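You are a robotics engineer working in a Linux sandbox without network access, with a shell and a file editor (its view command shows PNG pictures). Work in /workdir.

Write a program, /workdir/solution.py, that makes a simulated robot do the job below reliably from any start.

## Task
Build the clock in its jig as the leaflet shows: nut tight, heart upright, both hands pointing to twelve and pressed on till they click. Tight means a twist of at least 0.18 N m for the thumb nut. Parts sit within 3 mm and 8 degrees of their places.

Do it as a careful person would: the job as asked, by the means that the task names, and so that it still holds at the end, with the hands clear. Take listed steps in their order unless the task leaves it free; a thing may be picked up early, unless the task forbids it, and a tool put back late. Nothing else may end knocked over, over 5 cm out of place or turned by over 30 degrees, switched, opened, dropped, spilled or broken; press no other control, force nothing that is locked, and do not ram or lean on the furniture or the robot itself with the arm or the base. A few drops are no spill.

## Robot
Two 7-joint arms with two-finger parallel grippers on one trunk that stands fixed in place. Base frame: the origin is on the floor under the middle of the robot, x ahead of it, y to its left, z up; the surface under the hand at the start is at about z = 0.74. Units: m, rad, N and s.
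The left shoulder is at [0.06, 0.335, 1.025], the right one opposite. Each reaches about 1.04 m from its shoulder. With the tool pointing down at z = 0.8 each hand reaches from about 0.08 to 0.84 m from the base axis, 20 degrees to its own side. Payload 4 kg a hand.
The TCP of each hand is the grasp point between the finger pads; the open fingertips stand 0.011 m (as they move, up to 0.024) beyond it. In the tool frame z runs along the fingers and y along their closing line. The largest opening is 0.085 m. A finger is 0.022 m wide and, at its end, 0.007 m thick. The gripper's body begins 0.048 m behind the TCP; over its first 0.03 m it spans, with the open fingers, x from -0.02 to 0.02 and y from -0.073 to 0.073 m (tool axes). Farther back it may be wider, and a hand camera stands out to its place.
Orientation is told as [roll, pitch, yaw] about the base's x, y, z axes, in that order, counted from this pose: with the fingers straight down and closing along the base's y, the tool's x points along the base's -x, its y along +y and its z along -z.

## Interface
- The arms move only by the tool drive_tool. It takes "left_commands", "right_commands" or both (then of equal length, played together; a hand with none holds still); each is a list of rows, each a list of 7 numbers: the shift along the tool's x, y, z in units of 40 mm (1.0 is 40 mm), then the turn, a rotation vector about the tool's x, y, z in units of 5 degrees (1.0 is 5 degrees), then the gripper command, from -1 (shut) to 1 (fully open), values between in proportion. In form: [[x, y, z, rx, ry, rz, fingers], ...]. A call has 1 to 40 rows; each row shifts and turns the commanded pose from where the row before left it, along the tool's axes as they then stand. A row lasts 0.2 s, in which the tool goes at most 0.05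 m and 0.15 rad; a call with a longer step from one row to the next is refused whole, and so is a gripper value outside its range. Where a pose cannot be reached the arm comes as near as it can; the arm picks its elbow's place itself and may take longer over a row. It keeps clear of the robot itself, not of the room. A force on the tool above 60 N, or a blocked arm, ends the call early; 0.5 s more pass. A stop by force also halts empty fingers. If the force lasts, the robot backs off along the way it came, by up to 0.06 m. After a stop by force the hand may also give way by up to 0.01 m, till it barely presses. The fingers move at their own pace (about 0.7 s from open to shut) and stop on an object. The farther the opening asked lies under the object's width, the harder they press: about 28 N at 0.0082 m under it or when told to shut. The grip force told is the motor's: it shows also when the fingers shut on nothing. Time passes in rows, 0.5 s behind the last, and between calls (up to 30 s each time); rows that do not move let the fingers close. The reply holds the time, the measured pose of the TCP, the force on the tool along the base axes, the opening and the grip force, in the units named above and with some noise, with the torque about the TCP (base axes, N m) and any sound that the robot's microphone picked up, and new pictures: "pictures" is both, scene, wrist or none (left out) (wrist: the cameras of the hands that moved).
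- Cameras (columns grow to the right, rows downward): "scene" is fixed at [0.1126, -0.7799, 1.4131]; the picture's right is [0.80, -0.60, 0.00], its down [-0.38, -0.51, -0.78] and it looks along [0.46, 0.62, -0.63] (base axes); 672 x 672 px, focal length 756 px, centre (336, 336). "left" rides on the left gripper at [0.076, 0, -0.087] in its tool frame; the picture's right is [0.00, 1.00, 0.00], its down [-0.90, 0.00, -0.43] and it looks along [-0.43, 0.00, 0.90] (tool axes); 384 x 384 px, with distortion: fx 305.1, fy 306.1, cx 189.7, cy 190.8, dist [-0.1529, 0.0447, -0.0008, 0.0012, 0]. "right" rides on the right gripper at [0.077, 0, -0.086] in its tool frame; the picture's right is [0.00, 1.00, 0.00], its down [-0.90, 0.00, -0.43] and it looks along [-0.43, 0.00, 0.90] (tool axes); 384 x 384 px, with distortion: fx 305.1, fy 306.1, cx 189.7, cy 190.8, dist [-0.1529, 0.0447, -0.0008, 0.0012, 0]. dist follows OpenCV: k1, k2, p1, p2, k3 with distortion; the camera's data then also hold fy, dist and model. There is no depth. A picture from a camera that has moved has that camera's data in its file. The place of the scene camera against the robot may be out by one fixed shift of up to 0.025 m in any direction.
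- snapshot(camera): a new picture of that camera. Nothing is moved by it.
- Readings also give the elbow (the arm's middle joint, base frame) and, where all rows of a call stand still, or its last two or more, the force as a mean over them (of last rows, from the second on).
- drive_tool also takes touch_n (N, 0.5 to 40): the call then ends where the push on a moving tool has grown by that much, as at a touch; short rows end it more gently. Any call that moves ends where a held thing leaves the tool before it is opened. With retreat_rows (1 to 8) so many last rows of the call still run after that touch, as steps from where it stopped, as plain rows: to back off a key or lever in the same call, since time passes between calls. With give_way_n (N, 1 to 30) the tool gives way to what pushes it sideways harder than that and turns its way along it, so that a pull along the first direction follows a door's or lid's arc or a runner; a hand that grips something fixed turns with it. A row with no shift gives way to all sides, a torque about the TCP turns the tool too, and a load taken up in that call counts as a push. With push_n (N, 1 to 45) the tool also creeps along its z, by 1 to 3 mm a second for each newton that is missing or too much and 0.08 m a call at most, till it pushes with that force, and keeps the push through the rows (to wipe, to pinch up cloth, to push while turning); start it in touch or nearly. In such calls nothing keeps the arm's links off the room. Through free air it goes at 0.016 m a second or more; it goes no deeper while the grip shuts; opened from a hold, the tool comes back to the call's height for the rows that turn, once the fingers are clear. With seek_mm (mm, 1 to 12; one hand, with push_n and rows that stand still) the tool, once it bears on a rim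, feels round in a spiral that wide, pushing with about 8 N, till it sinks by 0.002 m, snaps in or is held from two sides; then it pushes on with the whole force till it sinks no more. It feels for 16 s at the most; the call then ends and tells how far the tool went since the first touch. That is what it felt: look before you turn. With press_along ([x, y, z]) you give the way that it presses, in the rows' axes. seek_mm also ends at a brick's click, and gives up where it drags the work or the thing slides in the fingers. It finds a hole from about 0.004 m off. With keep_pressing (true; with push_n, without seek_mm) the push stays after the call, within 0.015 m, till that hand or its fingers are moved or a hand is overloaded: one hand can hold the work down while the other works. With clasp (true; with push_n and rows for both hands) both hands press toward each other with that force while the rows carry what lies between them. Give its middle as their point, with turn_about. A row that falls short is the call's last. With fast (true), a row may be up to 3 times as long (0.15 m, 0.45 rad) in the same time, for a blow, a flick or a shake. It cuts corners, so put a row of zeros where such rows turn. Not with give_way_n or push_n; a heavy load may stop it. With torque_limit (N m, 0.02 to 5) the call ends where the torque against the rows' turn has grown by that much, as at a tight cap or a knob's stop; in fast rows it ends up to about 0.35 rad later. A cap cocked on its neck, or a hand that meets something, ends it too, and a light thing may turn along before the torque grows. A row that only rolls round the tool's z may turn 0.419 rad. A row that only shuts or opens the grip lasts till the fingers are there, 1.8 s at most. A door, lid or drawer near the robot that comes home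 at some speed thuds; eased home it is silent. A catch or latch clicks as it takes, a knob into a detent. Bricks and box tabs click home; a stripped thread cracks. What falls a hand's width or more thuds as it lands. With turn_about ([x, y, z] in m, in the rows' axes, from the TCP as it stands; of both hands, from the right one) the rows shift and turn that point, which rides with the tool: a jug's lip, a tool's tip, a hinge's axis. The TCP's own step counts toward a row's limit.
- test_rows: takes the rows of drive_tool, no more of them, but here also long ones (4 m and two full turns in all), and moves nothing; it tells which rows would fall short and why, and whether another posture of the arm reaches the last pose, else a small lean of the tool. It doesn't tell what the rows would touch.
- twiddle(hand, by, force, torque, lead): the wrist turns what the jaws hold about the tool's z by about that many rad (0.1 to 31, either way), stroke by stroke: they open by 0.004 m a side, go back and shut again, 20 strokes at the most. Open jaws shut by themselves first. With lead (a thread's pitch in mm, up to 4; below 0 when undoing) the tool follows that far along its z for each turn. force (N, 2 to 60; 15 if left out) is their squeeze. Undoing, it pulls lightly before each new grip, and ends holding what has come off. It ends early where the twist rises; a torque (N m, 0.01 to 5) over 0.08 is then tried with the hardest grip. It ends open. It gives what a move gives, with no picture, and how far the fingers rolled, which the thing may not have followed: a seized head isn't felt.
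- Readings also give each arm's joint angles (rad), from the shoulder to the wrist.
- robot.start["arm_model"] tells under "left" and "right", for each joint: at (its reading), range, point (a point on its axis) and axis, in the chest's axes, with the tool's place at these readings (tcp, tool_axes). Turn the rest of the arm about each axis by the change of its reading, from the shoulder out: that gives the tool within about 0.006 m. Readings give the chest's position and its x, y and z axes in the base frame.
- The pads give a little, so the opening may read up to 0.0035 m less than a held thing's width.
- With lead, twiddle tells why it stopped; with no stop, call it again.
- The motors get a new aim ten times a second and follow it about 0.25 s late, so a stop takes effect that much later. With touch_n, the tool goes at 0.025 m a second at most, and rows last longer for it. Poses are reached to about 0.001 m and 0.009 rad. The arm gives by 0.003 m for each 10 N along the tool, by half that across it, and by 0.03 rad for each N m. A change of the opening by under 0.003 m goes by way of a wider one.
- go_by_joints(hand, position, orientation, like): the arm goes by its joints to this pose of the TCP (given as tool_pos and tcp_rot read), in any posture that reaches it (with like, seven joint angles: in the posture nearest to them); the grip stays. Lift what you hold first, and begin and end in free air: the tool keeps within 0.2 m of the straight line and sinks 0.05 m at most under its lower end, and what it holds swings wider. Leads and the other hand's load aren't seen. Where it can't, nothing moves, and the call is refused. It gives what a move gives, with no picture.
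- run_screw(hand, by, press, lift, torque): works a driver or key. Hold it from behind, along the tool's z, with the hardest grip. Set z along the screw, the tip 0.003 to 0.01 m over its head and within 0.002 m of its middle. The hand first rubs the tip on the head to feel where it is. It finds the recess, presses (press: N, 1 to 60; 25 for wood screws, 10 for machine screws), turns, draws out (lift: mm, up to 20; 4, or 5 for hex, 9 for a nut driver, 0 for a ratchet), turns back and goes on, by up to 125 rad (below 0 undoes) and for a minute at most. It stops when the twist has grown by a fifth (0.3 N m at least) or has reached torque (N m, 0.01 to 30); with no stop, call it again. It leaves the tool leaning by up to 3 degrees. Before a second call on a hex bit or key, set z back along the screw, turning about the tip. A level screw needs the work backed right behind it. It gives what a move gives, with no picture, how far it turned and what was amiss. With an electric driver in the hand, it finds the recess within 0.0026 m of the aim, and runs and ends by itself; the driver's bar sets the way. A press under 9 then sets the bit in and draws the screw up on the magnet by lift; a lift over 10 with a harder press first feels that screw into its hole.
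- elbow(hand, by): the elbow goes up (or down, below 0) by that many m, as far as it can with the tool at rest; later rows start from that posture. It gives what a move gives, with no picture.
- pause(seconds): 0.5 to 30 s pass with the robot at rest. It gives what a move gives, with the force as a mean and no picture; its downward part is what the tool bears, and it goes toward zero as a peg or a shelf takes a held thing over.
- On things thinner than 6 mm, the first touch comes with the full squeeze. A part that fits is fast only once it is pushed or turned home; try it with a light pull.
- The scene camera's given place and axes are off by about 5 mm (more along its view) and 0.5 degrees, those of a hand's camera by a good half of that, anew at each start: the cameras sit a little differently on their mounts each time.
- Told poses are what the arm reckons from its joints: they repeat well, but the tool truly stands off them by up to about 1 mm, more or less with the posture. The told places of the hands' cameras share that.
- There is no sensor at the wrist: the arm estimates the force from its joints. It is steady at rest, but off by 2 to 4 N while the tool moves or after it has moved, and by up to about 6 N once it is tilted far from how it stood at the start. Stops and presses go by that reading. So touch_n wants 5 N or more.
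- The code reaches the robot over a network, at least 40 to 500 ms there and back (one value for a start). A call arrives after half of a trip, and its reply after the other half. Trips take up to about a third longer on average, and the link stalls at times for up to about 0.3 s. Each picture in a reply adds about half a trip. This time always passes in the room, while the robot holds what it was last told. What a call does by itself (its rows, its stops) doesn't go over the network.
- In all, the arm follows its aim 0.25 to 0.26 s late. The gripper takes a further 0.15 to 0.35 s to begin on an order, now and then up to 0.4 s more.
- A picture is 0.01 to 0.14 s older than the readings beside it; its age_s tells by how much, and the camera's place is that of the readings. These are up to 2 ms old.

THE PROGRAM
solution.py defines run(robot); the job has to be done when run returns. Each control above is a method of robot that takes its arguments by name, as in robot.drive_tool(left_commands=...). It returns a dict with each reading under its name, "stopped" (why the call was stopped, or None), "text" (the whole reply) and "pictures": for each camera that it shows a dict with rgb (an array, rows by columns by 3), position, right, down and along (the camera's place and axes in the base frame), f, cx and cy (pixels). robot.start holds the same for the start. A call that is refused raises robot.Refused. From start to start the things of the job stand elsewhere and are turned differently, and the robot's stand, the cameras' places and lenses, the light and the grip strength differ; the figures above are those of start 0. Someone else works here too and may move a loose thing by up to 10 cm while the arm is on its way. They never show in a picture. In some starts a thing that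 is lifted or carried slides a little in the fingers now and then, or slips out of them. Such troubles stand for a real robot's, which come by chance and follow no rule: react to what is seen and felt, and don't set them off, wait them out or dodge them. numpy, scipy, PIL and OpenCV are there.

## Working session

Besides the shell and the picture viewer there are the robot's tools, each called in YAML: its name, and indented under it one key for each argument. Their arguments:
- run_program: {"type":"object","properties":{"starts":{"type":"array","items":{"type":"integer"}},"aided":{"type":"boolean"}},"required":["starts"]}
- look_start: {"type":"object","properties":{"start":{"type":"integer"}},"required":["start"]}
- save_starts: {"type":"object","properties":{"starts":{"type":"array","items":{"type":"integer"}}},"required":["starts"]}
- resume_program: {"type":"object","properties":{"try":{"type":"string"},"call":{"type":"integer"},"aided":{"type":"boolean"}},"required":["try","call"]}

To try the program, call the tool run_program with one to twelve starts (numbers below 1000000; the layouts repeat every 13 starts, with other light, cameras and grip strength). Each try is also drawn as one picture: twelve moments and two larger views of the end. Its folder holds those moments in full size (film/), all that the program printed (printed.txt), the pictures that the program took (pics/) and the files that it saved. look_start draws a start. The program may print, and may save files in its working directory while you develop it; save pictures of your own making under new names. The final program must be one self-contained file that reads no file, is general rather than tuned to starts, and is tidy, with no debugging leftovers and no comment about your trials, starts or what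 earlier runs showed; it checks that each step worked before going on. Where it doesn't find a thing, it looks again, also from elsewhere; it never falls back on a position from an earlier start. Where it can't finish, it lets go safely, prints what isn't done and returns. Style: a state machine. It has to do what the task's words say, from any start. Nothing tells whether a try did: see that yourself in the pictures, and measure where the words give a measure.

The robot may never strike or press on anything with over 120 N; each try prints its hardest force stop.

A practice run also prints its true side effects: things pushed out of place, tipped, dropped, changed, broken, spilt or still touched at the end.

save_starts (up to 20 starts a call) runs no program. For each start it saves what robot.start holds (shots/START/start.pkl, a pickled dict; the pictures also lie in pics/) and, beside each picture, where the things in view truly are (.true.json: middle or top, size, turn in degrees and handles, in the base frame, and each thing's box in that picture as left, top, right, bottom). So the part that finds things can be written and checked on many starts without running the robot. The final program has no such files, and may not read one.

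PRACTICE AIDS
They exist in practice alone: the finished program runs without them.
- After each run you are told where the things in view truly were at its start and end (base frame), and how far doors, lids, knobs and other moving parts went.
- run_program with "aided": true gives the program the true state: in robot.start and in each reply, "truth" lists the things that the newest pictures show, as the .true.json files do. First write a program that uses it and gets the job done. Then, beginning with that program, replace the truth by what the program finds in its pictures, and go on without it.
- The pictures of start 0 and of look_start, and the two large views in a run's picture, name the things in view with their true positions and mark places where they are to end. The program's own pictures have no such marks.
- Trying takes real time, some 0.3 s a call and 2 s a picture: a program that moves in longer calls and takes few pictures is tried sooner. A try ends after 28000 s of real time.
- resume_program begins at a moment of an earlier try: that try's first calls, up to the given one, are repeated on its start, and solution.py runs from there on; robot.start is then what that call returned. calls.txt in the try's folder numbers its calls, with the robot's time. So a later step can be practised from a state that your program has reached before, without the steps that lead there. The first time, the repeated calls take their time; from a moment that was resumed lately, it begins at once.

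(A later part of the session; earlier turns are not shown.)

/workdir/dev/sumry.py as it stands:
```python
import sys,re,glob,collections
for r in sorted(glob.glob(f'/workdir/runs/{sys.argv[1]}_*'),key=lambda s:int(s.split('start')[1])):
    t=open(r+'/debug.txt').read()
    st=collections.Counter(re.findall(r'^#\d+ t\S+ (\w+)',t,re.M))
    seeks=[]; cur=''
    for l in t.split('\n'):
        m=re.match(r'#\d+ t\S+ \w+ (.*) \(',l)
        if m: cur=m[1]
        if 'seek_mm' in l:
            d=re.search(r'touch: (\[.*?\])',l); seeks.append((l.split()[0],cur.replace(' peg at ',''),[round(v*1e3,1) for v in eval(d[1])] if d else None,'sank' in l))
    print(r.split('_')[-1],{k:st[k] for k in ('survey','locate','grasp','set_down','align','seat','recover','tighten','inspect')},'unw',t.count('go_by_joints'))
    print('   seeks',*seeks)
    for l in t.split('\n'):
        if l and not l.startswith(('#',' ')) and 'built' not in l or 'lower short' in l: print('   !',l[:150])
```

run_program:
  starts: [45,46,47,48,49,50,51,52,53,54,56,57]
  aided: false

```text
start 45: the program ran to its end; ended at 2122 s after 592 calls; force stops 0; side effects: none; picture: runs/021_start45/film.png
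truly, at the start (base frame, m): clock movement middle [0.583, -0.095, 0.771], turned -95.0 degrees; clock dial middle [0.491, -0.523, 0.749], turned -61.0 degrees; round peg middle [0.777, 0.074, 0.752], turned 90.0 degrees; heart peg middle [0.746, -0.232, 0.751], turned -166.0 degrees; round peg middle [0.427, -0.236, 0.752], turned 174.0 degrees; round peg middle [0.712, -0.356, 0.752], turned 7.0 degrees; square peg middle [0.667, 0.218, 0.751], turned 150.0 degrees; round peg middle [0.775, -0.026, 0.752], turned 88.0 degrees; round peg middle [0.75, -0.083, 0.752], turned -142.0 degrees; square peg middle [0.754, -0.308, 0.751], turned -96.0 degrees; round peg middle [0.736, -0.188, 0.752], turned -100.0 degrees; square peg middle [0.62, -0.161, 0.751], turned -149.0 degrees; round peg middle [0.755, 0.017, 0.752], turned -22.0 degrees; round peg middle [0.706, -0.3, 0.752], turned -77.0 degrees; thumb nut middle [0.882, -0.014, 0.744], turned 158.0 degrees; hour hand middle [0.736, -0.134, 0.745], turned -61.0 degrees
truly, at the end (base frame, m): clock dial middle [0.614, -0.281, 0.775], turned -91.0 degrees; round peg middle [0.545, -0.24, 0.779], turned 57.0 degrees; heart peg middle [0.694, -0.282, 0.778], turned -90.0 degrees; round peg middle [0.653, -0.35, 0.779], turned 163.0 degrees; round peg middle [0.655, -0.212, 0.779], turned 33.0 degrees; square peg middle [0.613, -0.361, 0.778], turned 0.0 degrees; round peg middle [0.544, -0.32, 0.779], turned 101.0 degrees; round peg middle [0.682, -0.322, 0.779], turned -142.0 degrees; square peg middle [0.534, -0.28, 0.778], turned -90.0 degrees; round peg middle [0.684, -0.242, 0.779], turned -101.0 degrees; square peg middle [0.615, -0.201, 0.778], turned -91.0 degrees; round peg middle [0.573, -0.349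, 0.779], turned -24.0 degrees; round peg middle [0.575, -0.211, 0.779], turned -46.0 degrees; thumb nut middle [0.614, -0.28, 0.789], turned 121.0 degrees; hour hand middle [0.633, -0.28, 0.8], turned -91.0 degrees; minute hand middle [0.644, -0.281, 0.812], turned -91.0 degrees
SEAT dial: it does not go into its seat
SEAT dial: it does not go into its seat
SEAT dial: it does not go into its seat
SEAT dial: it does not go into its seat
SEAT dial: it does not go into its seat
the hour hand is not seen to be in its place
the minute hand is not seen to be in its place
Not done: fit the hour hand, fit the minute hand
calls 592 cpu 111 built 15

start 46: the program ran to its end; ended at 1098 s after 301 calls; force stops 0; side effects: none; picture: runs/021_start46/film.png
truly, at the start (base frame, m): clock movement middle [0.555, -0.001, 0.771], turned -86.0 degrees; clock dial middle [0.415, -0.404, 0.749], turned 156.0 degrees; round peg middle [0.858, 0.125, 0.752], turned 68.0 degrees; heart peg middle [0.444, 0.072, 0.751], turned -63.0 degrees; round peg middle [0.736, -0.118, 0.752], turned -73.0 degrees; round peg middle [0.34, 0.019, 0.752], turned 147.0 degrees; square peg middle [0.649, -0.085, 0.749], turned -92.0 degrees; round peg middle [0.491, -0.175, 0.752], turned 40.0 degrees; round peg middle [0.736, 0.152, 0.752], turned -23.0 degrees; square peg middle [0.754, 0.199, 0.751], turned -153.0 degrees; round peg middle [0.581, 0.255, 0.752], turned -180.0 degrees; square peg middle [0.628, 0.022, 0.751], turned -13.0 degrees; round peg middle [0.748, -0.04, 0.752], turned 36.0 degrees; round peg middle [0.451, 0.23, 0.752], turned -44.0 degrees; thumb nut middle [0.614, -0.335, 0.744], turned 30.0 degrees; hour hand middle [0.503, -0.097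, 0.745], turned 148.0 degrees
truly, at the end (base frame, m): clock movement middle [0.622, -0.18, 0.781], turned -90.0 degrees; clock dial middle [0.614, -0.18, 0.775], turned -90.0 degrees; round peg middle [0.545, -0.14, 0.779], turned 67.0 degrees; heart peg middle [0.694, -0.181, 0.778], turned -91.0 degrees; round peg middle [0.654, -0.25, 0.779], turned -80.0 degrees; round peg middle [0.655, -0.111, 0.779], turned 130.0 degrees; square peg middle [0.615, -0.1, 0.778], turned -90.0 degrees; round peg middle [0.545, -0.22, 0.779], turned 42.0 degrees; round peg middle [0.683, -0.22, 0.779], turned -86.0 degrees; square peg middle [0.614, -0.26, 0.778], turned -90.0 degrees; round peg middle [0.684, -0.141, 0.779], turned 121.0 degrees; square peg middle [0.534, -0.18, 0.778], turned -90.0 degrees; round peg middle [0.574, -0.249, 0.779], turned 25.0 degrees; round peg middle [0.575, -0.111, 0.779], turned -74.0 degrees; thumb nut middle [0.614, -0.18, 0.789], turned 31.0 degrees; hour hand middle [0.634, -0.18, 0.8], turned -91.0 degrees
The clock is built.
calls 301 cpu 65 built 17

start 47: the program ran to its end; ended at 1065 s after 283 calls; force stops 0; side effects: none; picture: runs/021_start47/film.png
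truly, at the start (base frame, m): clock movement middle [0.497, -0.081, 0.771], turned -175.0 degrees; clock dial middle [0.675, -0.525, 0.749], turned 79.0 degrees; round peg middle [0.408, -0.07, 0.752], turned 133.0 degrees; heart peg middle [0.409, 0.036, 0.751], turned 46.0 degrees; round peg middle [0.634, 0.233, 0.752], turned -33.0 degrees; round peg middle [0.64, -0.109, 0.752], turned 114.0 degrees; square peg middle [0.822, 0.004, 0.751], turned 64.0 degrees; round peg middle [0.537, -0.149, 0.752], turned -176.0 degrees; round peg middle [0.582, -0.089, 0.752], turned -95.0 degrees; square peg middle [0.643, -0.151, 0.751], turned -158.0 degrees; round peg middle [0.526, 0.224, 0.752], turned 128.0 degrees; square peg middle [0.504, 0.126, 0.751], turned 47.0 degrees; round peg middle [0.716, -0.098, 0.752], turned 58.0 degrees; round peg middle [0.624, -0.086, 0.75], turned 147.0 degrees; thumb nut middle [0.698, -0.168, 0.744], turned 23.0 degrees; hour hand middle [0.773, -0.351, 0.745], turned -166.0 degrees
truly, at the end (base frame, m): clock movement middle [0.623, -0.28, 0.781], turned -90.0 degrees; clock dial middle [0.615, -0.28, 0.775], turned -90.0 degrees; round peg middle [0.545, -0.24, 0.779], turned 116.0 degrees; heart peg middle [0.695, -0.281, 0.778], turned -91.0 degrees; round peg middle [0.654, -0.35, 0.779], turned -79.0 degrees; round peg middle [0.655, -0.211, 0.779], turned 170.0 degrees; square peg middle [0.615, -0.2, 0.778], turned 90.0 degrees; round peg middle [0.545, -0.32, 0.779], turned 170.0 degrees; round peg middle [0.684, -0.321, 0.779], turned -127.0 degrees; square peg middle [0.614, -0.36, 0.778], turned -90.0 degrees; round peg middle [0.684, -0.241, 0.779], turned 95.0 degrees; square peg middle [0.535, -0.28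, 0.778], turned 0.0 degrees; round peg middle [0.574, -0.349, 0.779], turned 42.0 degrees; round peg middle [0.575, -0.211, 0.779], turned -25.0 degrees; thumb nut middle [0.615, -0.28, 0.789], turned -26.0 degrees; hour hand middle [0.634, -0.28, 0.8], turned -91.0 degrees
The clock is built.
calls 283 cpu 60 built 17

start 48: the program ran to its end; ended at 1167 s after 308 calls; force stops 0; side effects: none; picture: runs/021_start48/film.png
truly, at the start (base frame, m): clock movement middle [0.631, 0.107, 0.771], turned 90.0 degrees; clock dial middle [0.581, -0.379, 0.749], turned -9.0 degrees; round peg middle [0.448, 0.214, 0.752], turned -175.0 degrees; heart peg middle [0.763, 0.16, 0.751], turned -104.0 degrees; round peg middle [0.452, 0.127, 0.752], turned 69.0 degrees; round peg middle [0.719, -0.095, 0.752], turned 167.0 degrees; square peg middle [0.405, 0.288, 0.751], turned -153.0 degrees; round peg middle [0.505, -0.085, 0.752], turned 71.0 degrees; round peg middle [0.74, 0.107, 0.752], turned 97.0 degrees; square peg middle [0.765, -0.02, 0.751], turned 5.0 degrees; round peg middle [0.498, 0.008, 0.752], turned 75.0 degrees; square peg middle [0.553, 0.414, 0.751], turned 137.0 degrees; round peg middle [0.596, 0.44, 0.752], turned 26.0 degrees; round peg middle [0.809, 0.201, 0.752], turned -56.0 degrees; thumb nut middle [0.511, 0.29, 0.744], turned -175.0 degrees; hour hand middle [0.747, 0.241, 0.745], turned -33.0 degrees
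truly, at the end (base frame, m): clock movement middle [0.622, -0.079, 0.781], turned -90.0 degrees; clock dial middle [0.614, -0.079, 0.775], turned -89.0 degrees; round peg middle [0.544, -0.04, 0.779], turned 157.0 degrees; heart peg middle [0.694, -0.078, 0.778], turned -90.0 degrees; round peg middle [0.654, -0.148, 0.779], turned 39.0 degrees; round peg middle [0.654, -0.009, 0.779], turned 172.0 degrees; square peg middle [0.534, -0.08, 0.778], turned -178.0 degrees; round peg middle [0.545, -0.12, 0.779], turned 70.0 degrees; round peg middle [0.683, -0.119, 0.779], turned 83.0 degrees; square peg middle [0.613, 0.001, 0.778], turned 1.0 degrees; round peg middle [0.683, -0.039, 0.779], turned 63.0 degrees; square peg middle [0.615, -0.159, 0.778], turned 91.0 degrees; round peg middle [0.575, -0.149, 0.779], turned -32.0 degrees; round peg middle [0.573, -0.01, 0.779], turned -71.0 degrees; thumb nut middle [0.614, -0.079, 0.789], turned 126.0 degrees; hour hand middle [0.633, -0.079, 0.8], turned -89.0 degrees
the dial is no longer where it was
The clock is built.
calls 308 cpu 67 built 17

start 49: the program ran to its end; ended at 1294 s after 373 calls; force stops 0; side effects: none; picture: runs/021_start49/film.png
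truly, at the start (base frame, m): clock movement middle [0.537, -0.049, 0.771], turned 71.0 degrees; clock dial middle [0.569, -0.53, 0.749], turned -95.0 degrees; round peg middle [0.772, 0.172, 0.752], turned 177.0 degrees; heart peg middle [0.439, 0.149, 0.751], turned 32.0 degrees; round peg middle [0.493, -0.126, 0.752], turned 98.0 degrees; round peg middle [0.661, -0.019, 0.752], turned 175.0 degrees; square peg middle [0.727, 0.111, 0.751], turned 48.0 degrees; round peg middle [0.727, -0.039, 0.752], turned -63.0 degrees; round peg middle [0.447, -0.05, 0.752], turned 5.0 degrees; square peg middle [0.666, 0.029, 0.749], turned -168.0 degrees; round peg middle [0.753, 0.249, 0.752], turned 44.0 degrees; square peg middle [0.811, 0.221, 0.751], turned -40.0 degrees; round peg middle [0.481, 0.102, 0.752], turned 117.0 degrees; round peg middle [0.732, 0.158, 0.752], turned 7.0 degrees; thumb nut middle [0.567, 0.281, 0.744], turned 5.0 degrees; hour hand middle [0.874, 0.105, 0.745], turned -57.0 degrees
truly, at the end (base frame, m): clock dial middle [0.614, -0.18, 0.775], turned -91.0 degrees; round peg middle [0.655, -0.112, 0.779], turned 160.0 degrees; square peg middle [0.616, -0.1, 0.778], turned -1.0 degrees; round peg middle [0.576, -0.11, 0.779], turned -26.0 degrees; thumb nut middle [0.614, -0.18, 0.789], turned -44.0 degrees; hour hand middle [0.874, 0.105, 0.745], turned -57.0 degrees; minute hand middle [0.38, 0.059, 0.746], turned -45.0 degrees
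PLAN hour hand: there is no way to take it
PLAN hour hand: there is no way to take it
PLAN hour hand: there is no way to take it
PLAN hour hand: there is no way to take it
PLAN hour hand: there is no way to take it
PLAN hour hand: there is no way to take it
PLAN hour hand: there is no way to take it
Not done: fit the hour hand, fit the minute hand
calls 373 cpu 88 built 15

start 50: the program ran to its end; ended at 1244 s after 343 calls; force stops 0; side effects: none; picture: runs/021_start50/film.png
truly, at the start (base frame, m): clock movement middle [0.666, 0.219, 0.771], turned 7.0 degrees; clock dial middle [0.514, -0.549, 0.749], turned 68.0 degrees; round peg middle [0.813, -0.043, 0.752], turned 10.0 degrees; heart peg middle [0.865, 0.057, 0.751], turned -78.0 degrees; round peg middle [0.678, -0.101, 0.752], turned 150.0 degrees; round peg middle [0.702, -0.154, 0.752], turned -137.0 degrees; square peg middle [0.725, -0.065, 0.751], turned -4.0 degrees; round peg middle [0.653, -0.163, 0.752], turned -1.0 degrees; round peg middle [0.667, 0.168, 0.752], turned -58.0 degrees; square peg middle [0.767, -0.161, 0.751], turned 160.0 degrees; round peg middle [0.757, 0.101, 0.752], turned -22.0 degrees; square peg middle [0.355, 0.054, 0.751], turned -71.0 degrees; round peg middle [0.765, 0.12, 0.75], turned -175.0 degrees; round peg middle [0.444, 0.156, 0.752], turned -67.0 degrees; thumb nut middle [0.61, -0.119, 0.744], turned -152.0 degrees; hour hand middle [0.771, -0.216, 0.745], turned 134.0 degrees
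truly, at the end (base frame, m): clock movement middle [0.622, -0.28, 0.781], turned -90.0 degrees; clock dial middle [0.614, -0.28, 0.775], turned -90.0 degrees; round peg middle [0.545, -0.24, 0.779], turned 9.0 degrees; heart peg middle [0.694, -0.28, 0.778], turned -90.0 degrees; round peg middle [0.654, -0.349, 0.779], turned 133.0 degrees; round peg middle [0.655, -0.211, 0.779], turned -138.0 degrees; square peg middle [0.535, -0.28, 0.778], turned 0.0 degrees; round peg middle [0.545, -0.32, 0.779], turned -61.0 degrees; round peg middle [0.684, -0.32, 0.779], turned 124.0 degrees; square peg middle [0.615, -0.2, 0.778], turned -180.0 degrees; round peg middle [0.684, -0.24, 0.779], turned -24.0 degrees; square peg middle [0.614, -0.36, 0.778], turned -90.0 degrees; round peg middle [0.575, -0.35, 0.779], turned -169.0 degrees; round peg middle [0.575, -0.211, 0.779], turned -97.0 degrees; thumb nut middle [0.614, -0.28, 0.789], turned -178.0 degrees; hour hand middle [0.634, -0.28, 0.8], turned -90.0 degrees
the orange peg at 1 is no longer where it was
The clock is built.
calls 343 cpu 71 built 17

start 51: the program ran to its end; ended at 982 s after 274 calls; force stops 0; side effects: none; picture: runs/021_start51/film.png
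truly, at the start (base frame, m): clock movement middle [0.583, -0.022, 0.771], turned -95.0 degrees; clock dial middle [0.647, -0.411, 0.749], turned -171.0 degrees; round peg middle [0.397, -0.154, 0.752], turned 18.0 degrees; heart peg middle [0.736, 0.088, 0.751], turned -145.0 degrees; round peg middle [0.477, -0.085, 0.752], turned 103.0 degrees; round peg middle [0.579, 0.285, 0.752], turned -72.0 degrees; square peg middle [0.53, 0.316, 0.751], turned 96.0 degrees; round peg middle [0.742, 0.174, 0.752], turned -65.0 degrees; round peg middle [0.432, -0.232, 0.752], turned 136.0 degrees; square peg middle [0.792, 0.079, 0.751], turned 46.0 degrees; round peg middle [0.464, 0.012, 0.752], turned -45.0 degrees; square peg middle [0.689, -0.077, 0.751], turned 43.0 degrees; round peg middle [0.87, 0.07, 0.752], turned 23.0 degrees; round peg middle [0.725, -0.146, 0.752], turned -159.0 degrees; thumb nut middle [0.745, -0.051, 0.744], turned 59.0 degrees; hour hand middle [0.665, -0.016, 0.745], turned -54.0 degrees
truly, at the end (base frame, m): clock movement middle [0.622, -0.179, 0.781], turned -90.0 degrees; clock dial middle [0.615, -0.18, 0.775], turned -90.0 degrees; heart peg middle [0.695, -0.179, 0.778], turned -89.0 degrees; round peg middle [0.655, -0.249, 0.779], turned 92.0 degrees; round peg middle [0.545, -0.22, 0.779], turned -94.0 degrees; round peg middle [0.684, -0.22, 0.779], turned 137.0 degrees; square peg middle [0.534, -0.18, 0.778], turned 91.0 degrees; square peg middle [0.615, -0.259, 0.778], turned 0.0 degrees; round peg middle [0.574, -0.249, 0.779], turned -9.0 degrees; thumb nut middle [0.614, -0.179, 0.789], turned 4.0 degrees; minute hand middle [0.644, -0.18, 0.812], turned -91.0 degrees
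The clock is built.
calls 274 cpu 59 built 17

start 52: the program ran to its end; ended at 1107 s after 309 calls; force stops 0; side effects: none; picture: runs/021_start52/film.png
truly, at the start (base frame, m): clock movement middle [0.561, -0.002, 0.771], turned 104.0 degrees; clock dial middle [0.47, -0.441, 0.749], turned -49.0 degrees; round peg middle [0.562, -0.085, 0.752], turned -36.0 degrees; heart peg middle [0.72, -0.066, 0.751], turned 53.0 degrees; round peg middle [0.434, -0.01, 0.752], turned 89.0 degrees; round peg middle [0.764, -0.164, 0.752], turned 92.0 degrees; square peg middle [0.452, -0.089, 0.751], turned 17.0 degrees; round peg middle [0.426, -0.154, 0.752], turned -28.0 degrees; round peg middle [0.481, -0.232, 0.752], turned 155.0 degrees; square peg middle [0.729, 0.058, 0.751], turned 152.0 degrees; round peg middle [0.84, 0.157, 0.752], turned 34.0 degrees; square peg middle [0.475, -0.159, 0.751], turned 112.0 degrees; round peg middle [0.463, 0.131, 0.752], turned -82.0 degrees; round peg middle [0.471, 0.217, 0.752], turned 50.0 degrees; thumb nut middle [0.771, -0.066, 0.744], turned -46.0 degrees; hour hand middle [0.862, 0.073, 0.745], turned -119.0 degrees
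truly, at the end (base frame, m): clock dial middle [0.615, -0.18, 0.775], turned -90.0 degrees; round peg middle [0.545, -0.14, 0.779], turned -2.0 degrees; square peg middle [0.535, -0.18, 0.778], turned 0.0 degrees; round peg middle [0.575, -0.111, 0.779], turned 6.0 degrees; hour hand middle [0.633, -0.18, 0.8], turned -91.0 degrees
The clock is built.
calls 309 cpu 65 built 17

start 53: the program ran to its end; ended at 987 s after 275 calls; force stops 0; side effects: none; picture: runs/021_start53/film.png
truly, at the start (base frame, m): clock movement middle [0.396, 0.039, 0.771], turned -162.0 degrees; clock dial middle [0.581, -0.522, 0.749], turned -126.0 degrees; round peg middle [0.438, -0.116, 0.752], turned 81.0 degrees; heart peg middle [0.425, 0.17, 0.751], turned -103.0 degrees; round peg middle [0.485, 0.036, 0.752], turned -142.0 degrees; round peg middle [0.795, 0.297, 0.752], turned -87.0 degrees; square peg middle [0.413, -0.045, 0.751], turned 161.0 degrees; round peg middle [0.677, 0.003, 0.752], turned -74.0 degrees; round peg middle [0.555, 0.315, 0.752], turned -133.0 degrees; square peg middle [0.532, -0.007, 0.751], turned 30.0 degrees; round peg middle [0.744, -0.03, 0.752], turned 47.0 degrees; square peg middle [0.622, -0.044, 0.751], turned 46.0 degrees; round peg middle [0.802, 0.097, 0.752], turned 103.0 degrees; round peg middle [0.485, 0.106, 0.752], turned -70.0 degrees; thumb nut middle [0.751, -0.278, 0.744], turned 159.0 degrees; hour hand middle [0.69, -0.069, 0.745], turned 91.0 degrees
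truly, at the end (base frame, m): clock movement middle [0.622, -0.18, 0.781], turned -90.0 degrees; clock dial middle [0.614, -0.18, 0.775], turned -91.0 degrees; round peg middle [0.546, -0.139, 0.779], turned 80.0 degrees; heart peg middle [0.694, -0.182, 0.778], turned -91.0 degrees; round peg middle [0.653, -0.25, 0.779], turned -173.0 degrees; round peg middle [0.655, -0.112, 0.779], turned -120.0 degrees; square peg middle [0.613, -0.26, 0.778], turned 89.0 degrees; round peg middle [0.544, -0.219, 0.779], turned -91.0 degrees; round peg middle [0.683, -0.221, 0.779], turned -177.0 degrees; square peg middle [0.534, -0.179, 0.778], turned 0.0 degrees; round peg middle [0.684, -0.141, 0.779], turned 33.0 degrees; square peg middle [0.616, -0.101, 0.778], turned -1.0 degrees; round peg middle [0.574, -0.249, 0.779], turned 74.0 degrees; round peg middle [0.575, -0.111, 0.779], turned -88.0 degrees; thumb nut middle [0.614, -0.18, 0.789], turned 99.0 degrees; hour hand middle [0.633, -0.18, 0.8], turned -91.0 degrees
The clock is built.
calls 275 cpu 61 built 17

start 54: the program ran to its end; ended at 1371 s after 348 calls; force stops 0; side effects: none; picture: runs/021_start54/film.png
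truly, at the start (base frame, m): clock movement middle [0.499, 0.103, 0.771], turned 154.0 degrees; clock dial middle [0.611, -0.375, 0.749], turned 23.0 degrees; round peg middle [0.527, 0.368, 0.752], turned -151.0 degrees; heart peg middle [0.568, 0.205, 0.751], turned -106.0 degrees; round peg middle [0.671, 0.473, 0.752], turned 172.0 degrees; round peg middle [0.701, 0.135, 0.752], turned 88.0 degrees; square peg middle [0.756, 0.101, 0.751], turned 109.0 degrees; round peg middle [0.843, 0.271, 0.752], turned 77.0 degrees; round peg middle [0.617, 0.125, 0.752], turned 49.0 degrees; square peg middle [0.802, 0.092, 0.751], turned 21.0 degrees; round peg middle [0.779, 0.443, 0.752], turned -114.0 degrees; square peg middle [0.925, 0.378, 0.751], turned -58.0 degrees; round peg middle [0.699, 0.079, 0.752], turned -170.0 degrees; round peg middle [0.516, 0.186, 0.752], turned -115.0 degrees; thumb nut middle [0.672, -0.196, 0.744], turned 168.0 degrees; hour hand middle [0.738, -0.187, 0.745], turned 70.0 degrees
truly, at the end (base frame, m): clock movement middle [0.672, -0.03, 0.781], turned -90.0 degrees; clock dial middle [0.664, -0.03, 0.775], turned -90.0 degrees; round peg middle [0.595, 0.01, 0.779], turned 180.0 degrees; heart peg middle [0.744, -0.03, 0.778], turned -89.0 degrees; round peg middle [0.704, -0.1, 0.779], turned 129.0 degrees; round peg middle [0.704, 0.039, 0.779], turned 86.0 degrees; square peg middle [0.664, -0.11, 0.778], turned 180.0 degrees; round peg middle [0.595, -0.07, 0.779], turned 35.0 degrees; round peg middle [0.734, -0.071, 0.779], turned 33.0 degrees; square peg middle [0.584, -0.03, 0.778], turned 90.0 degrees; round peg middle [0.734, 0.009, 0.779], turned -158.0 degrees; square peg middle [0.664, 0.05, 0.778], turned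 -91.0 degrees; round peg middle [0.624, -0.1, 0.779], turned 136.0 degrees; round peg middle [0.624, 0.039, 0.779], turned -130.0 degrees; thumb nut middle [0.664, -0.03, 0.789], turned 152.0 degrees; hour hand middle [0.683, -0.03, 0.8], turned -89.0 degrees
GRASP dial: it slipped out of the fingers
ALIGN square peg at 9: it slipped out of the fingers
The clock is built.
calls 348 cpu 74 built 17

start 56: the program ran to its end; ended at 1346 s after 369 calls; force stops 0; side effects: none; picture: runs/021_start56/film.png
truly, at the start (base frame, m): clock movement middle [0.589, -0.014, 0.771], turned -7.0 degrees; clock dial middle [0.524, -0.399, 0.749], turned -152.0 degrees; round peg middle [0.492, 0.126, 0.752], turned 124.0 degrees; heart peg middle [0.672, -0.084, 0.751], turned -39.0 degrees; round peg middle [0.44, 0.251, 0.752], turned 129.0 degrees; round peg middle [0.724, -0.104, 0.752], turned -167.0 degrees; square peg middle [0.813, 0.188, 0.751], turned 93.0 degrees; round peg middle [0.758, -0.02, 0.752], turned -149.0 degrees; round peg middle [0.462, -0.078, 0.752], turned 129.0 degrees; square peg middle [0.805, 0.115, 0.751], turned -119.0 degrees; round peg middle [0.514, 0.2, 0.752], turned 118.0 degrees; square peg middle [0.398, 0.199, 0.751], turned -46.0 degrees; round peg middle [0.598, 0.309, 0.752], turned 17.0 degrees; round peg middle [0.736, 0.097, 0.752], turned 170.0 degrees; thumb nut middle [0.759, 0.25, 0.744], turned 75.0 degrees; hour hand middle [0.753, -0.232, 0.745], turned 113.0 degrees
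truly, at the end (base frame, m): clock movement middle [0.622, -0.18, 0.781], turned -90.0 degrees; clock dial middle [0.615, -0.18, 0.775], turned -91.0 degrees; round peg middle [0.546, -0.14, 0.779], turned 93.0 degrees; round peg middle [0.654, -0.25, 0.779], turned 73.0 degrees; round peg middle [0.655, -0.111, 0.779], turned -163.0 degrees; square peg middle [0.615, -0.1, 0.778], turned 90.0 degrees; round peg middle [0.545, -0.22, 0.779], turned -175.0 degrees; square peg middle [0.614, -0.26, 0.778], turned 179.0 degrees; square peg middle [0.535, -0.18, 0.778], turned -91.0 degrees; round peg middle [0.574, -0.249, 0.779], turned -73.0 degrees; thumb nut middle [0.614, -0.18, 0.789], turned 101.0 degrees; hour hand middle [0.634, -0.18, 0.8], turned -91.0 degrees; minute hand middle [0.644, -0.18, 0.812], turned -90.0 degrees
ALIGN movement: it slipped out of the fingers
the thumb nut is no longer where it was
LOCATE square peg at 6: the left arm stopped on its way: None
RECOVER square peg at 6: the left arm finds no way
the teal peg at 5 is not seen to be in its place
ALIGN teal peg at 5: it cannot be seated as it lies in the fingers now
The clock is built.
calls 369 cpu 79 built 17

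start 57: the program ran to its end; ended at 1135 s after 297 calls; force stops 0; side effects: none; picture: runs/021_start57/film.png
truly, at the start (base frame, m): clock movement middle [0.585, 0.015, 0.771], turned -10.0 degrees; clock dial middle [0.595, -0.463, 0.749], turned 81.0 degrees; round peg middle [0.712, 0.081, 0.752], turned -157.0 degrees; heart peg middle [0.517, 0.228, 0.751], turned -162.0 degrees; round peg middle [0.739, 0.24, 0.752], turned 111.0 degrees; round peg middle [0.682, -0.216, 0.752], turned -87.0 degrees; square peg middle [0.756, -0.099, 0.751], turned 24.0 degrees; round peg middle [0.711, 0.029, 0.752], turned -123.0 degrees; round peg middle [0.66, 0.009, 0.752], turned 171.0 degrees; square peg middle [0.704, 0.328, 0.751], turned 134.0 degrees; round peg middle [0.649, 0.058, 0.752], turned 124.0 degrees; square peg middle [0.522, 0.02, 0.751], turned -32.0 degrees; round peg middle [0.752, 0.132, 0.752], turned -104.0 degrees; round peg middle [0.414, 0.08, 0.752], turned 136.0 degrees; thumb nut middle [0.744, -0.031, 0.744], turned 24.0 degrees; hour hand middle [0.403, 0.026, 0.745], turned 108.0 degrees
truly, at the end (base frame, m): clock movement middle [0.622, -0.13, 0.781], turned -90.0 degrees; clock dial middle [0.615, -0.13, 0.775], turned -90.0 degrees; heart peg middle [0.695, -0.13, 0.778], turned -90.0 degrees; round peg middle [0.654, -0.2, 0.779], turned 76.0 degrees; round peg middle [0.545, -0.17, 0.779], turned -134.0 degrees; square peg middle [0.614, -0.21, 0.778], turned -90.0 degrees; thumb nut middle [0.614, -0.13, 0.789], turned -24.0 degrees
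the square peg at 3 is no longer where it was
The clock is built.
calls 297 cpu 67 built 17
```

```bash
cd /workdir; python3 dev/sumry.py 021 | cut -c1-260 | awk '!seen[$0]++'; grep -v "^   #.*fit MINUTE\|^   #.*fit HOUR" runs/021_start45/debug.txt | sed -n '/locate movement/,$p' | head -75 | cut -c1-190
```

```text
start45 {'survey': 5, 'locate': 33, 'grasp': 26, 'set_down': 8, 'align': 38, 'seat': 38, 'recover': 7, 'tighten': 1, 'inspect': 1} unw 0
   seeks ('#67', 'dial', [2.3, -1.9, -0.4], False) ('#75', 'dial', [-1.3, -1.3, -2.5], False) ('#83', 'dial', [-0.1, 1.1, -0.3], False) ('#102', 'dial', [-1.0, 1.0, -0.2], False) ('#110', 'dial', [-0.1, 0.8, 0.3], False) ('#118', 'dial', [0.3, 0.6, 0.3], False
   ! the movement is no longer where it was
   ! SEAT dial: it does not go into its seat
   ! the hour hand is not seen to be in its place
   ! the minute hand is not seen to be in its place
   ! Not done: fit the hour hand, fit the minute hand
start46 {'survey': 1, 'locate': 20, 'grasp': 19, 'set_down': 2, 'align': 17, 'seat': 17, 'recover': 0, 'tighten': 1, 'inspect': 1} unw 0
   seeks ('#78', 'thumb nut', [-4.1, -1.3, -4.7], False)
start47 {'survey': 1, 'locate': 19, 'grasp': 18, 'set_down': 1, 'align': 17, 'seat': 17, 'recover': 0, 'tighten': 1, 'inspect': 1} unw 0
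   seeks ('#94', 'square3', [-4.6, 0.0, -7.7], True)
start48 {'survey': 1, 'locate': 24, 'grasp': 20, 'set_down': 2, 'align': 17, 'seat': 17, 'recover': 0, 'tighten': 1, 'inspect': 1} unw 0
   seeks ('#193', 'green4', [0.3, -2.2, -7.8], True)
   ! the dial is no longer where it was
start49 {'survey': 1, 'locate': 36, 'grasp': 20, 'set_down': 3, 'align': 16, 'seat': 15, 'recover': 16, 'tighten': 1, 'inspect': 0} unw 1
   seeks
   ! ALIGN thumb nut: it slipped out of the fingers
   ! GRASP yellow peg at 2: the fingers closed to 0 mm on it
   ! PLAN hour hand: there is no way to take it
start50 {'survey': 1, 'locate': 25, 'grasp': 23, 'set_down': 5, 'align': 17, 'seat': 17, 'recover': 0, 'tighten': 1, 'inspect': 1} unw 0
   seeks ('#65', 'thumb nut', [-3.1, -0.9, -4.7], False) ('#110', 'square6', [-3.8, -1.7, -7.4], True)
   ! the orange peg at 1 is no longer where it was
start51 {'survey': 1, 'locate': 17, 'grasp': 17, 'set_down': 0, 'align': 17, 'seat': 17, 'recover': 0, 'tighten': 1, 'inspect': 1} unw 0
   seeks ('#93', 'square3', [-0.6, -0.3, -7.7], True)
start52 {'survey': 1, 'locate': 22, 'grasp': 19, 'set_down': 2, 'align': 17, 'seat': 17, 'recover': 0, 'tighten': 1, 'inspect': 1} unw 0
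   seeks ('#113', 'square3', [-0.1, 0.0, -7.7], True) ('#154', 'heart12', [0.5, -3.5, -7.7], True)
start53 {'survey': 1, 'locate': 18, 'grasp': 17, 'set_down': 0, 'align': 17, 'seat': 17, 'recover': 0, 'tighten': 1, 'inspect': 1} unw 0
   seeks ('#119', 'square9', [-3.2, -1.1, -7.5], True) ('#174', 'yellow2', [-3.0, -1.6, -8.0], True)
start54 {'survey': 1, 'locate': 26, 'grasp': 22, 'set_down': 3, 'align': 18, 'seat': 17, 'recover': 2, 'tighten': 1, 'inspect': 1} unw 0
   seeks ('#199', 'heart12', [0.8, -0.8, -7.7], True)
   ! GRASP dial: it slipped out of the fingers
   ! ALIGN square peg at 9: it slipped out of the fingers
start56 {'survey': 2, 'locate': 28, 'grasp': 22, 'set_down': 2, 'align': 20, 'seat': 18, 'recover': 4, 'tighten': 1, 'inspect': 1} unw 1
   seeks ('#144', 'square3', [-3.1, 0.4, -7.8], True) ('#169', 'square6', [-1.1, -2.6, -7.9], True) ('#212', 'teal5', [4.1, 0.9, -4.9], True) ('#267', 'yellow2', [-2.4, -1.7, -8.5], True)
   ! ALIGN movement: it slipped out of the fingers
   ! the thumb nut is no longer where it was
   ! LOCATE square peg at 6: the left arm stopped on its way: None
   ! RECOVER square peg at 6: the left arm finds no way
   ! the teal peg at 5 is not seen to be in its place
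   ! ALIGN teal peg at 5: it cannot be seated as it lies in the fingers now
start57 {'survey': 1, 'locate': 21, 'grasp': 19, 'set_down': 1, 'align': 17, 'seat': 17, 'recover': 0, 'tighten': 1, 'inspect': 1} unw 0
   seeks ('#141', 'square9', [-3.0, -0.8, -7.5], True) ('#210', 'orange1', [-3.2, 0.0, -7.6], True)
   ! the square peg at 3 is no longer where it was
#35 t127.5 locate movement (157)
   #37 search movement (575.8,-92.8,740.0 yaw-4.1 lean0.0) iou 0.88 ag 0.66 paint True 3.1s
#37 t134.2 plan movement (169)
   cost 0.02 right grasp[575.8,-92.8,761.8,-184,0] put[615.4,-278.6,771.0,-179,0] w56.0 op65.0 final True 0.1s
#37 t134.2 grasp movement (170)
   #38 fit MOVEMENT (575.1,-93.7,740.0 yaw-4.9 lean0.0) ag 0.06 d[-0.7 -0.9  0. ] w[ 0.  -0.  -0.7]
the movement is no longer where it was
   opening 65.1 tool-put 
#38 t139.7 locate movement (175)
   #41 search movement (483.1,-105.8,740.0 yaw-0.7 lean0.0) iou 0.87 ag 0.77 paint True 3.1s
#41 t146.7 plan movement (188)
   cost 0.02 right grasp[483.1,-105.8,761.8,-181,0] put[615.4,-278.6,771.0,-179,0] w56.0 op65.0 final True 0.1s
#41 t146.7 grasp movement (188)
   #42 fit MOVEMENT (483.2,-105.9,739.8 yaw-0.7 lean0.0) ag 0.83 d[ 0.1 -0.1 -0.2] w[ 0. -0. -0.]
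   #44 fit MOVEMENT (483.4,-104.8,740.1 yaw-0.3 lean0.3) ag 0.80 d[0.2 0.6 0. ] w[-0.   0.   0.2]
   opening 56.2 tool-put 
#45 t161.8 align movement (205)
   #46 hold d[-0.5 -0.2  0.6] w[-0.   0.5  0. ] lean 1 ag 0.78 0.5s 
   #46 fit JIG (615.5,-278.4,739.4 yaw0.9 lean0.0) ag 0.77 d[0.1 0.2 0.2] w[0. 0. 0.]
#47 t167.1 seat movement (215)
   #48 t174.9 drive_tool {'touch_n': 6} [ 615.5 -279.   772.2] F [-0.3, 1.3, 1.6] op 0.0562 stopped in row 33 (right): TOUCH
   #49 t176.4 drive_tool {'push_n': 8} [ 615.5 -278.9  772.1] F [-2.7, 1.1, 8.2] op 0.0562 
   opening 56.2 tool-put [-0.3  0.3 -0. ]
#49 t176.4 check movement (228)
   #53 fit MOVEMENT (615.4,-278.5,749.5 yaw1.2 lean0.0) ag 0.75 d[-0.   0.1  0.3] w[0.  0.  0.2]
#53 t186.0 locate teal peg at 5 (240)
#54 t189.4 locate dial (245)
   #56 search dial (492.6,-523.0,739.3 yaw30.1 lean0.0) ag 0.92 0.2s
#56 t194.9 plan dial (252)
   cost 0.12 right grasp[492.6,-523.0,773.5,-210,0] put[615.4,-278.5,799.7,-239,0] w41.9 op50.9 final True 0.2s
#56 t194.9 grasp dial (253)
   #57 fit DIAL (492.9,-522.6,739.1 yaw30.2 lean0.0) ag 0.99 d[ 0.2  0.4 -0.2] w[0.  0.  0.1]
   #59 fit DIAL (494.2,-521.1,739.1 yaw31.9 lean0.2) ag 0.98 d[0.7 0.6 0. ] w[ 0.  -0.   1.7]
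   opening 37.4 tool-put 
#60 t205.1 align dial (268)
   #61 hold d[-0.1  0.  -0.5] w[ 0.  -0.2 -0.2] lean 0 ag 0.57 1.2s 
#62 t211.9 seat dial (282)
   #64 t222.9 drive_tool {'touch_n': 6} [ 615.3 -278.8  805.1] F [0.2, 0.3, 3.5] op 0.0374 stopped in row 6 (right): TOUCH
   #65 t224.9 drive_tool {'touch_n': 6} [ 615.  -278.7  804.9] F [0.8, 0.2, 1.2] op 0.0374 stopped in row 6 (right): TOUCH
   #66 t226.5 drive_tool {'push_n': 8} [ 615.3 -278.7  805. ] F [-1.0, -0.2, 6.4] op 0.0374 
   #67 t243.4 drive_tool {'push_n': 10, 'seek_mm': 4} [ 617.5 -280.8  804.7] F [-11.3, 10.2, 8.8] op 0.0374 the right tool went since the first touch: [0.0023, -0.0019, -0.0004]
   #68 t244.9 drive_tool {'push_n': 8} [ 617.5 -281.2  804.8] F [-8.9, 9.4, 4.9] op 0.0374 
   opening 37.4 tool-put [  8.1 -10.2  48.8]
#69 t246.9 align dial (344)
   #70 hold d[-1.1  0.1  0.3] w[  0.5  -6.6 -11.9] lean 6 ag 0.66 1.2s 
#71 t251.5 seat dial (354)
   #72 t253.8 drive_tool {'touch_n': 6} [ 614.6 -276.3  853.9] F [0.0, 0.9, 2.3] op 0.0374 stopped in row 6 (right): TOUCH
   #73 t255.6 drive_tool {'touch_n': 6} [ 614.7 -276.4  853.9] F [-0.3, 0.9, 2.3] op 0.0374 stopped in row 5 (right): TOUCH
   #74 t257.2 drive_tool {'push_n': 8} [ 614.7 -276.3  853.8] F [-2.2, 0.9, 7.0] op 0.0374 
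   #75 t274.1 drive_tool {'push_n': 10, 'seek_mm': 4} [ 613.4 -277.7  851.2] F [0.3, 2.5, 6.6] op 0.0374 the right tool went since the first touch: [-0.0013, -0.0013, -0.0025]
   #76 t275.6 drive_tool {'push_n': 8} [ 613.5 -278.   851.2] F [0.5, 2.7, 5.5] op 0.0374 
   opening 37.4 tool-put [-0.4 -3.1 68.3]
#77 t277.1 align dial (402)
   #78 hold d[ 0.3  0.1 -0.3] w[ 0.   0.6 -0. ] lean 0 ag 0.66 1.3s 
#79 t281.4 seat dial (411)
   #80 t284.3 drive_tool {'touch_n': 6} [ 614.3 -276.6  852.1] F [0.1, 1.6, -1.3] op 0.0374 stopped in row 9 (right): TOUCH
   #81 t286.2 drive_tool {'touch_n': 6} [ 614.6 -276.5  852. ] F [-0.2, 1.4, 0.8] op 0.0374 stopped in row 6 (right): TOUCH
   #82 t287.7 drive_tool {'push_n': 8} [ 615.1 -276.1  851.7] F [-1.6, 1.3, 6.3] op 0.0374 
   #83 t304.6 drive_tool {'push_n': 10, 'seek_mm': 4} [ 615.  -275.2  851.5] F [-0.6, 1.5, 7.1] op 0.0374 the right tool went since the first touch: [-0.0001, 0.0011, -0.0003]
   #84 t306.1 drive_tool {'push_n': 8} [ 615.1 -275.5  851.5] F [-0.8, 1.3, 6.5] op 0.0374 
SEAT dial: it does not go into its seat
#85 t307.7 recover dial (456)
#86 t309.0 set_down dial (459)
   #87 hold d[ 0.6 -0.1  0.1] w[-0.   0.9  0. ] lean 1 ag 0.65 1.1s 
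#90 t322.4 locate dial (480)
   #92 search dial (460.2,-499.6,739.0 yaw38.1 lean0.0) ag 0.96 0.2s
#92 t327.1 plan dial (486)
   cost 0.10 right grasp[460.2,-499.6,773.2,-195,0] put[615.4,-278.5,799.7,-232,0] w41.9 op50.9 final True 0.2s
#92 t327.1 grasp dial (486)
   #93 fit DIAL (460.6,-499.2,738.9 yaw38.2 lean0.0) ag 0.99 d[ 0.4  0.4 -0.1] w[0. 0. 0.]
   #95 fit DIAL (460.6,-498.8,738.9 yaw38.3 lean0.2) ag 0.95 d[0.1 0.6 0. ] w[0.  0.  0.2]
   opening 40.6 tool-put 
#96 t337.2 align dial (498)
   #97 hold d[-0.2 -0.  -0.1] w[-0.  -0.3 -0.1] lean 1 ag 0.96 1.2s 
#98 t343.9 seat dial (510)
```

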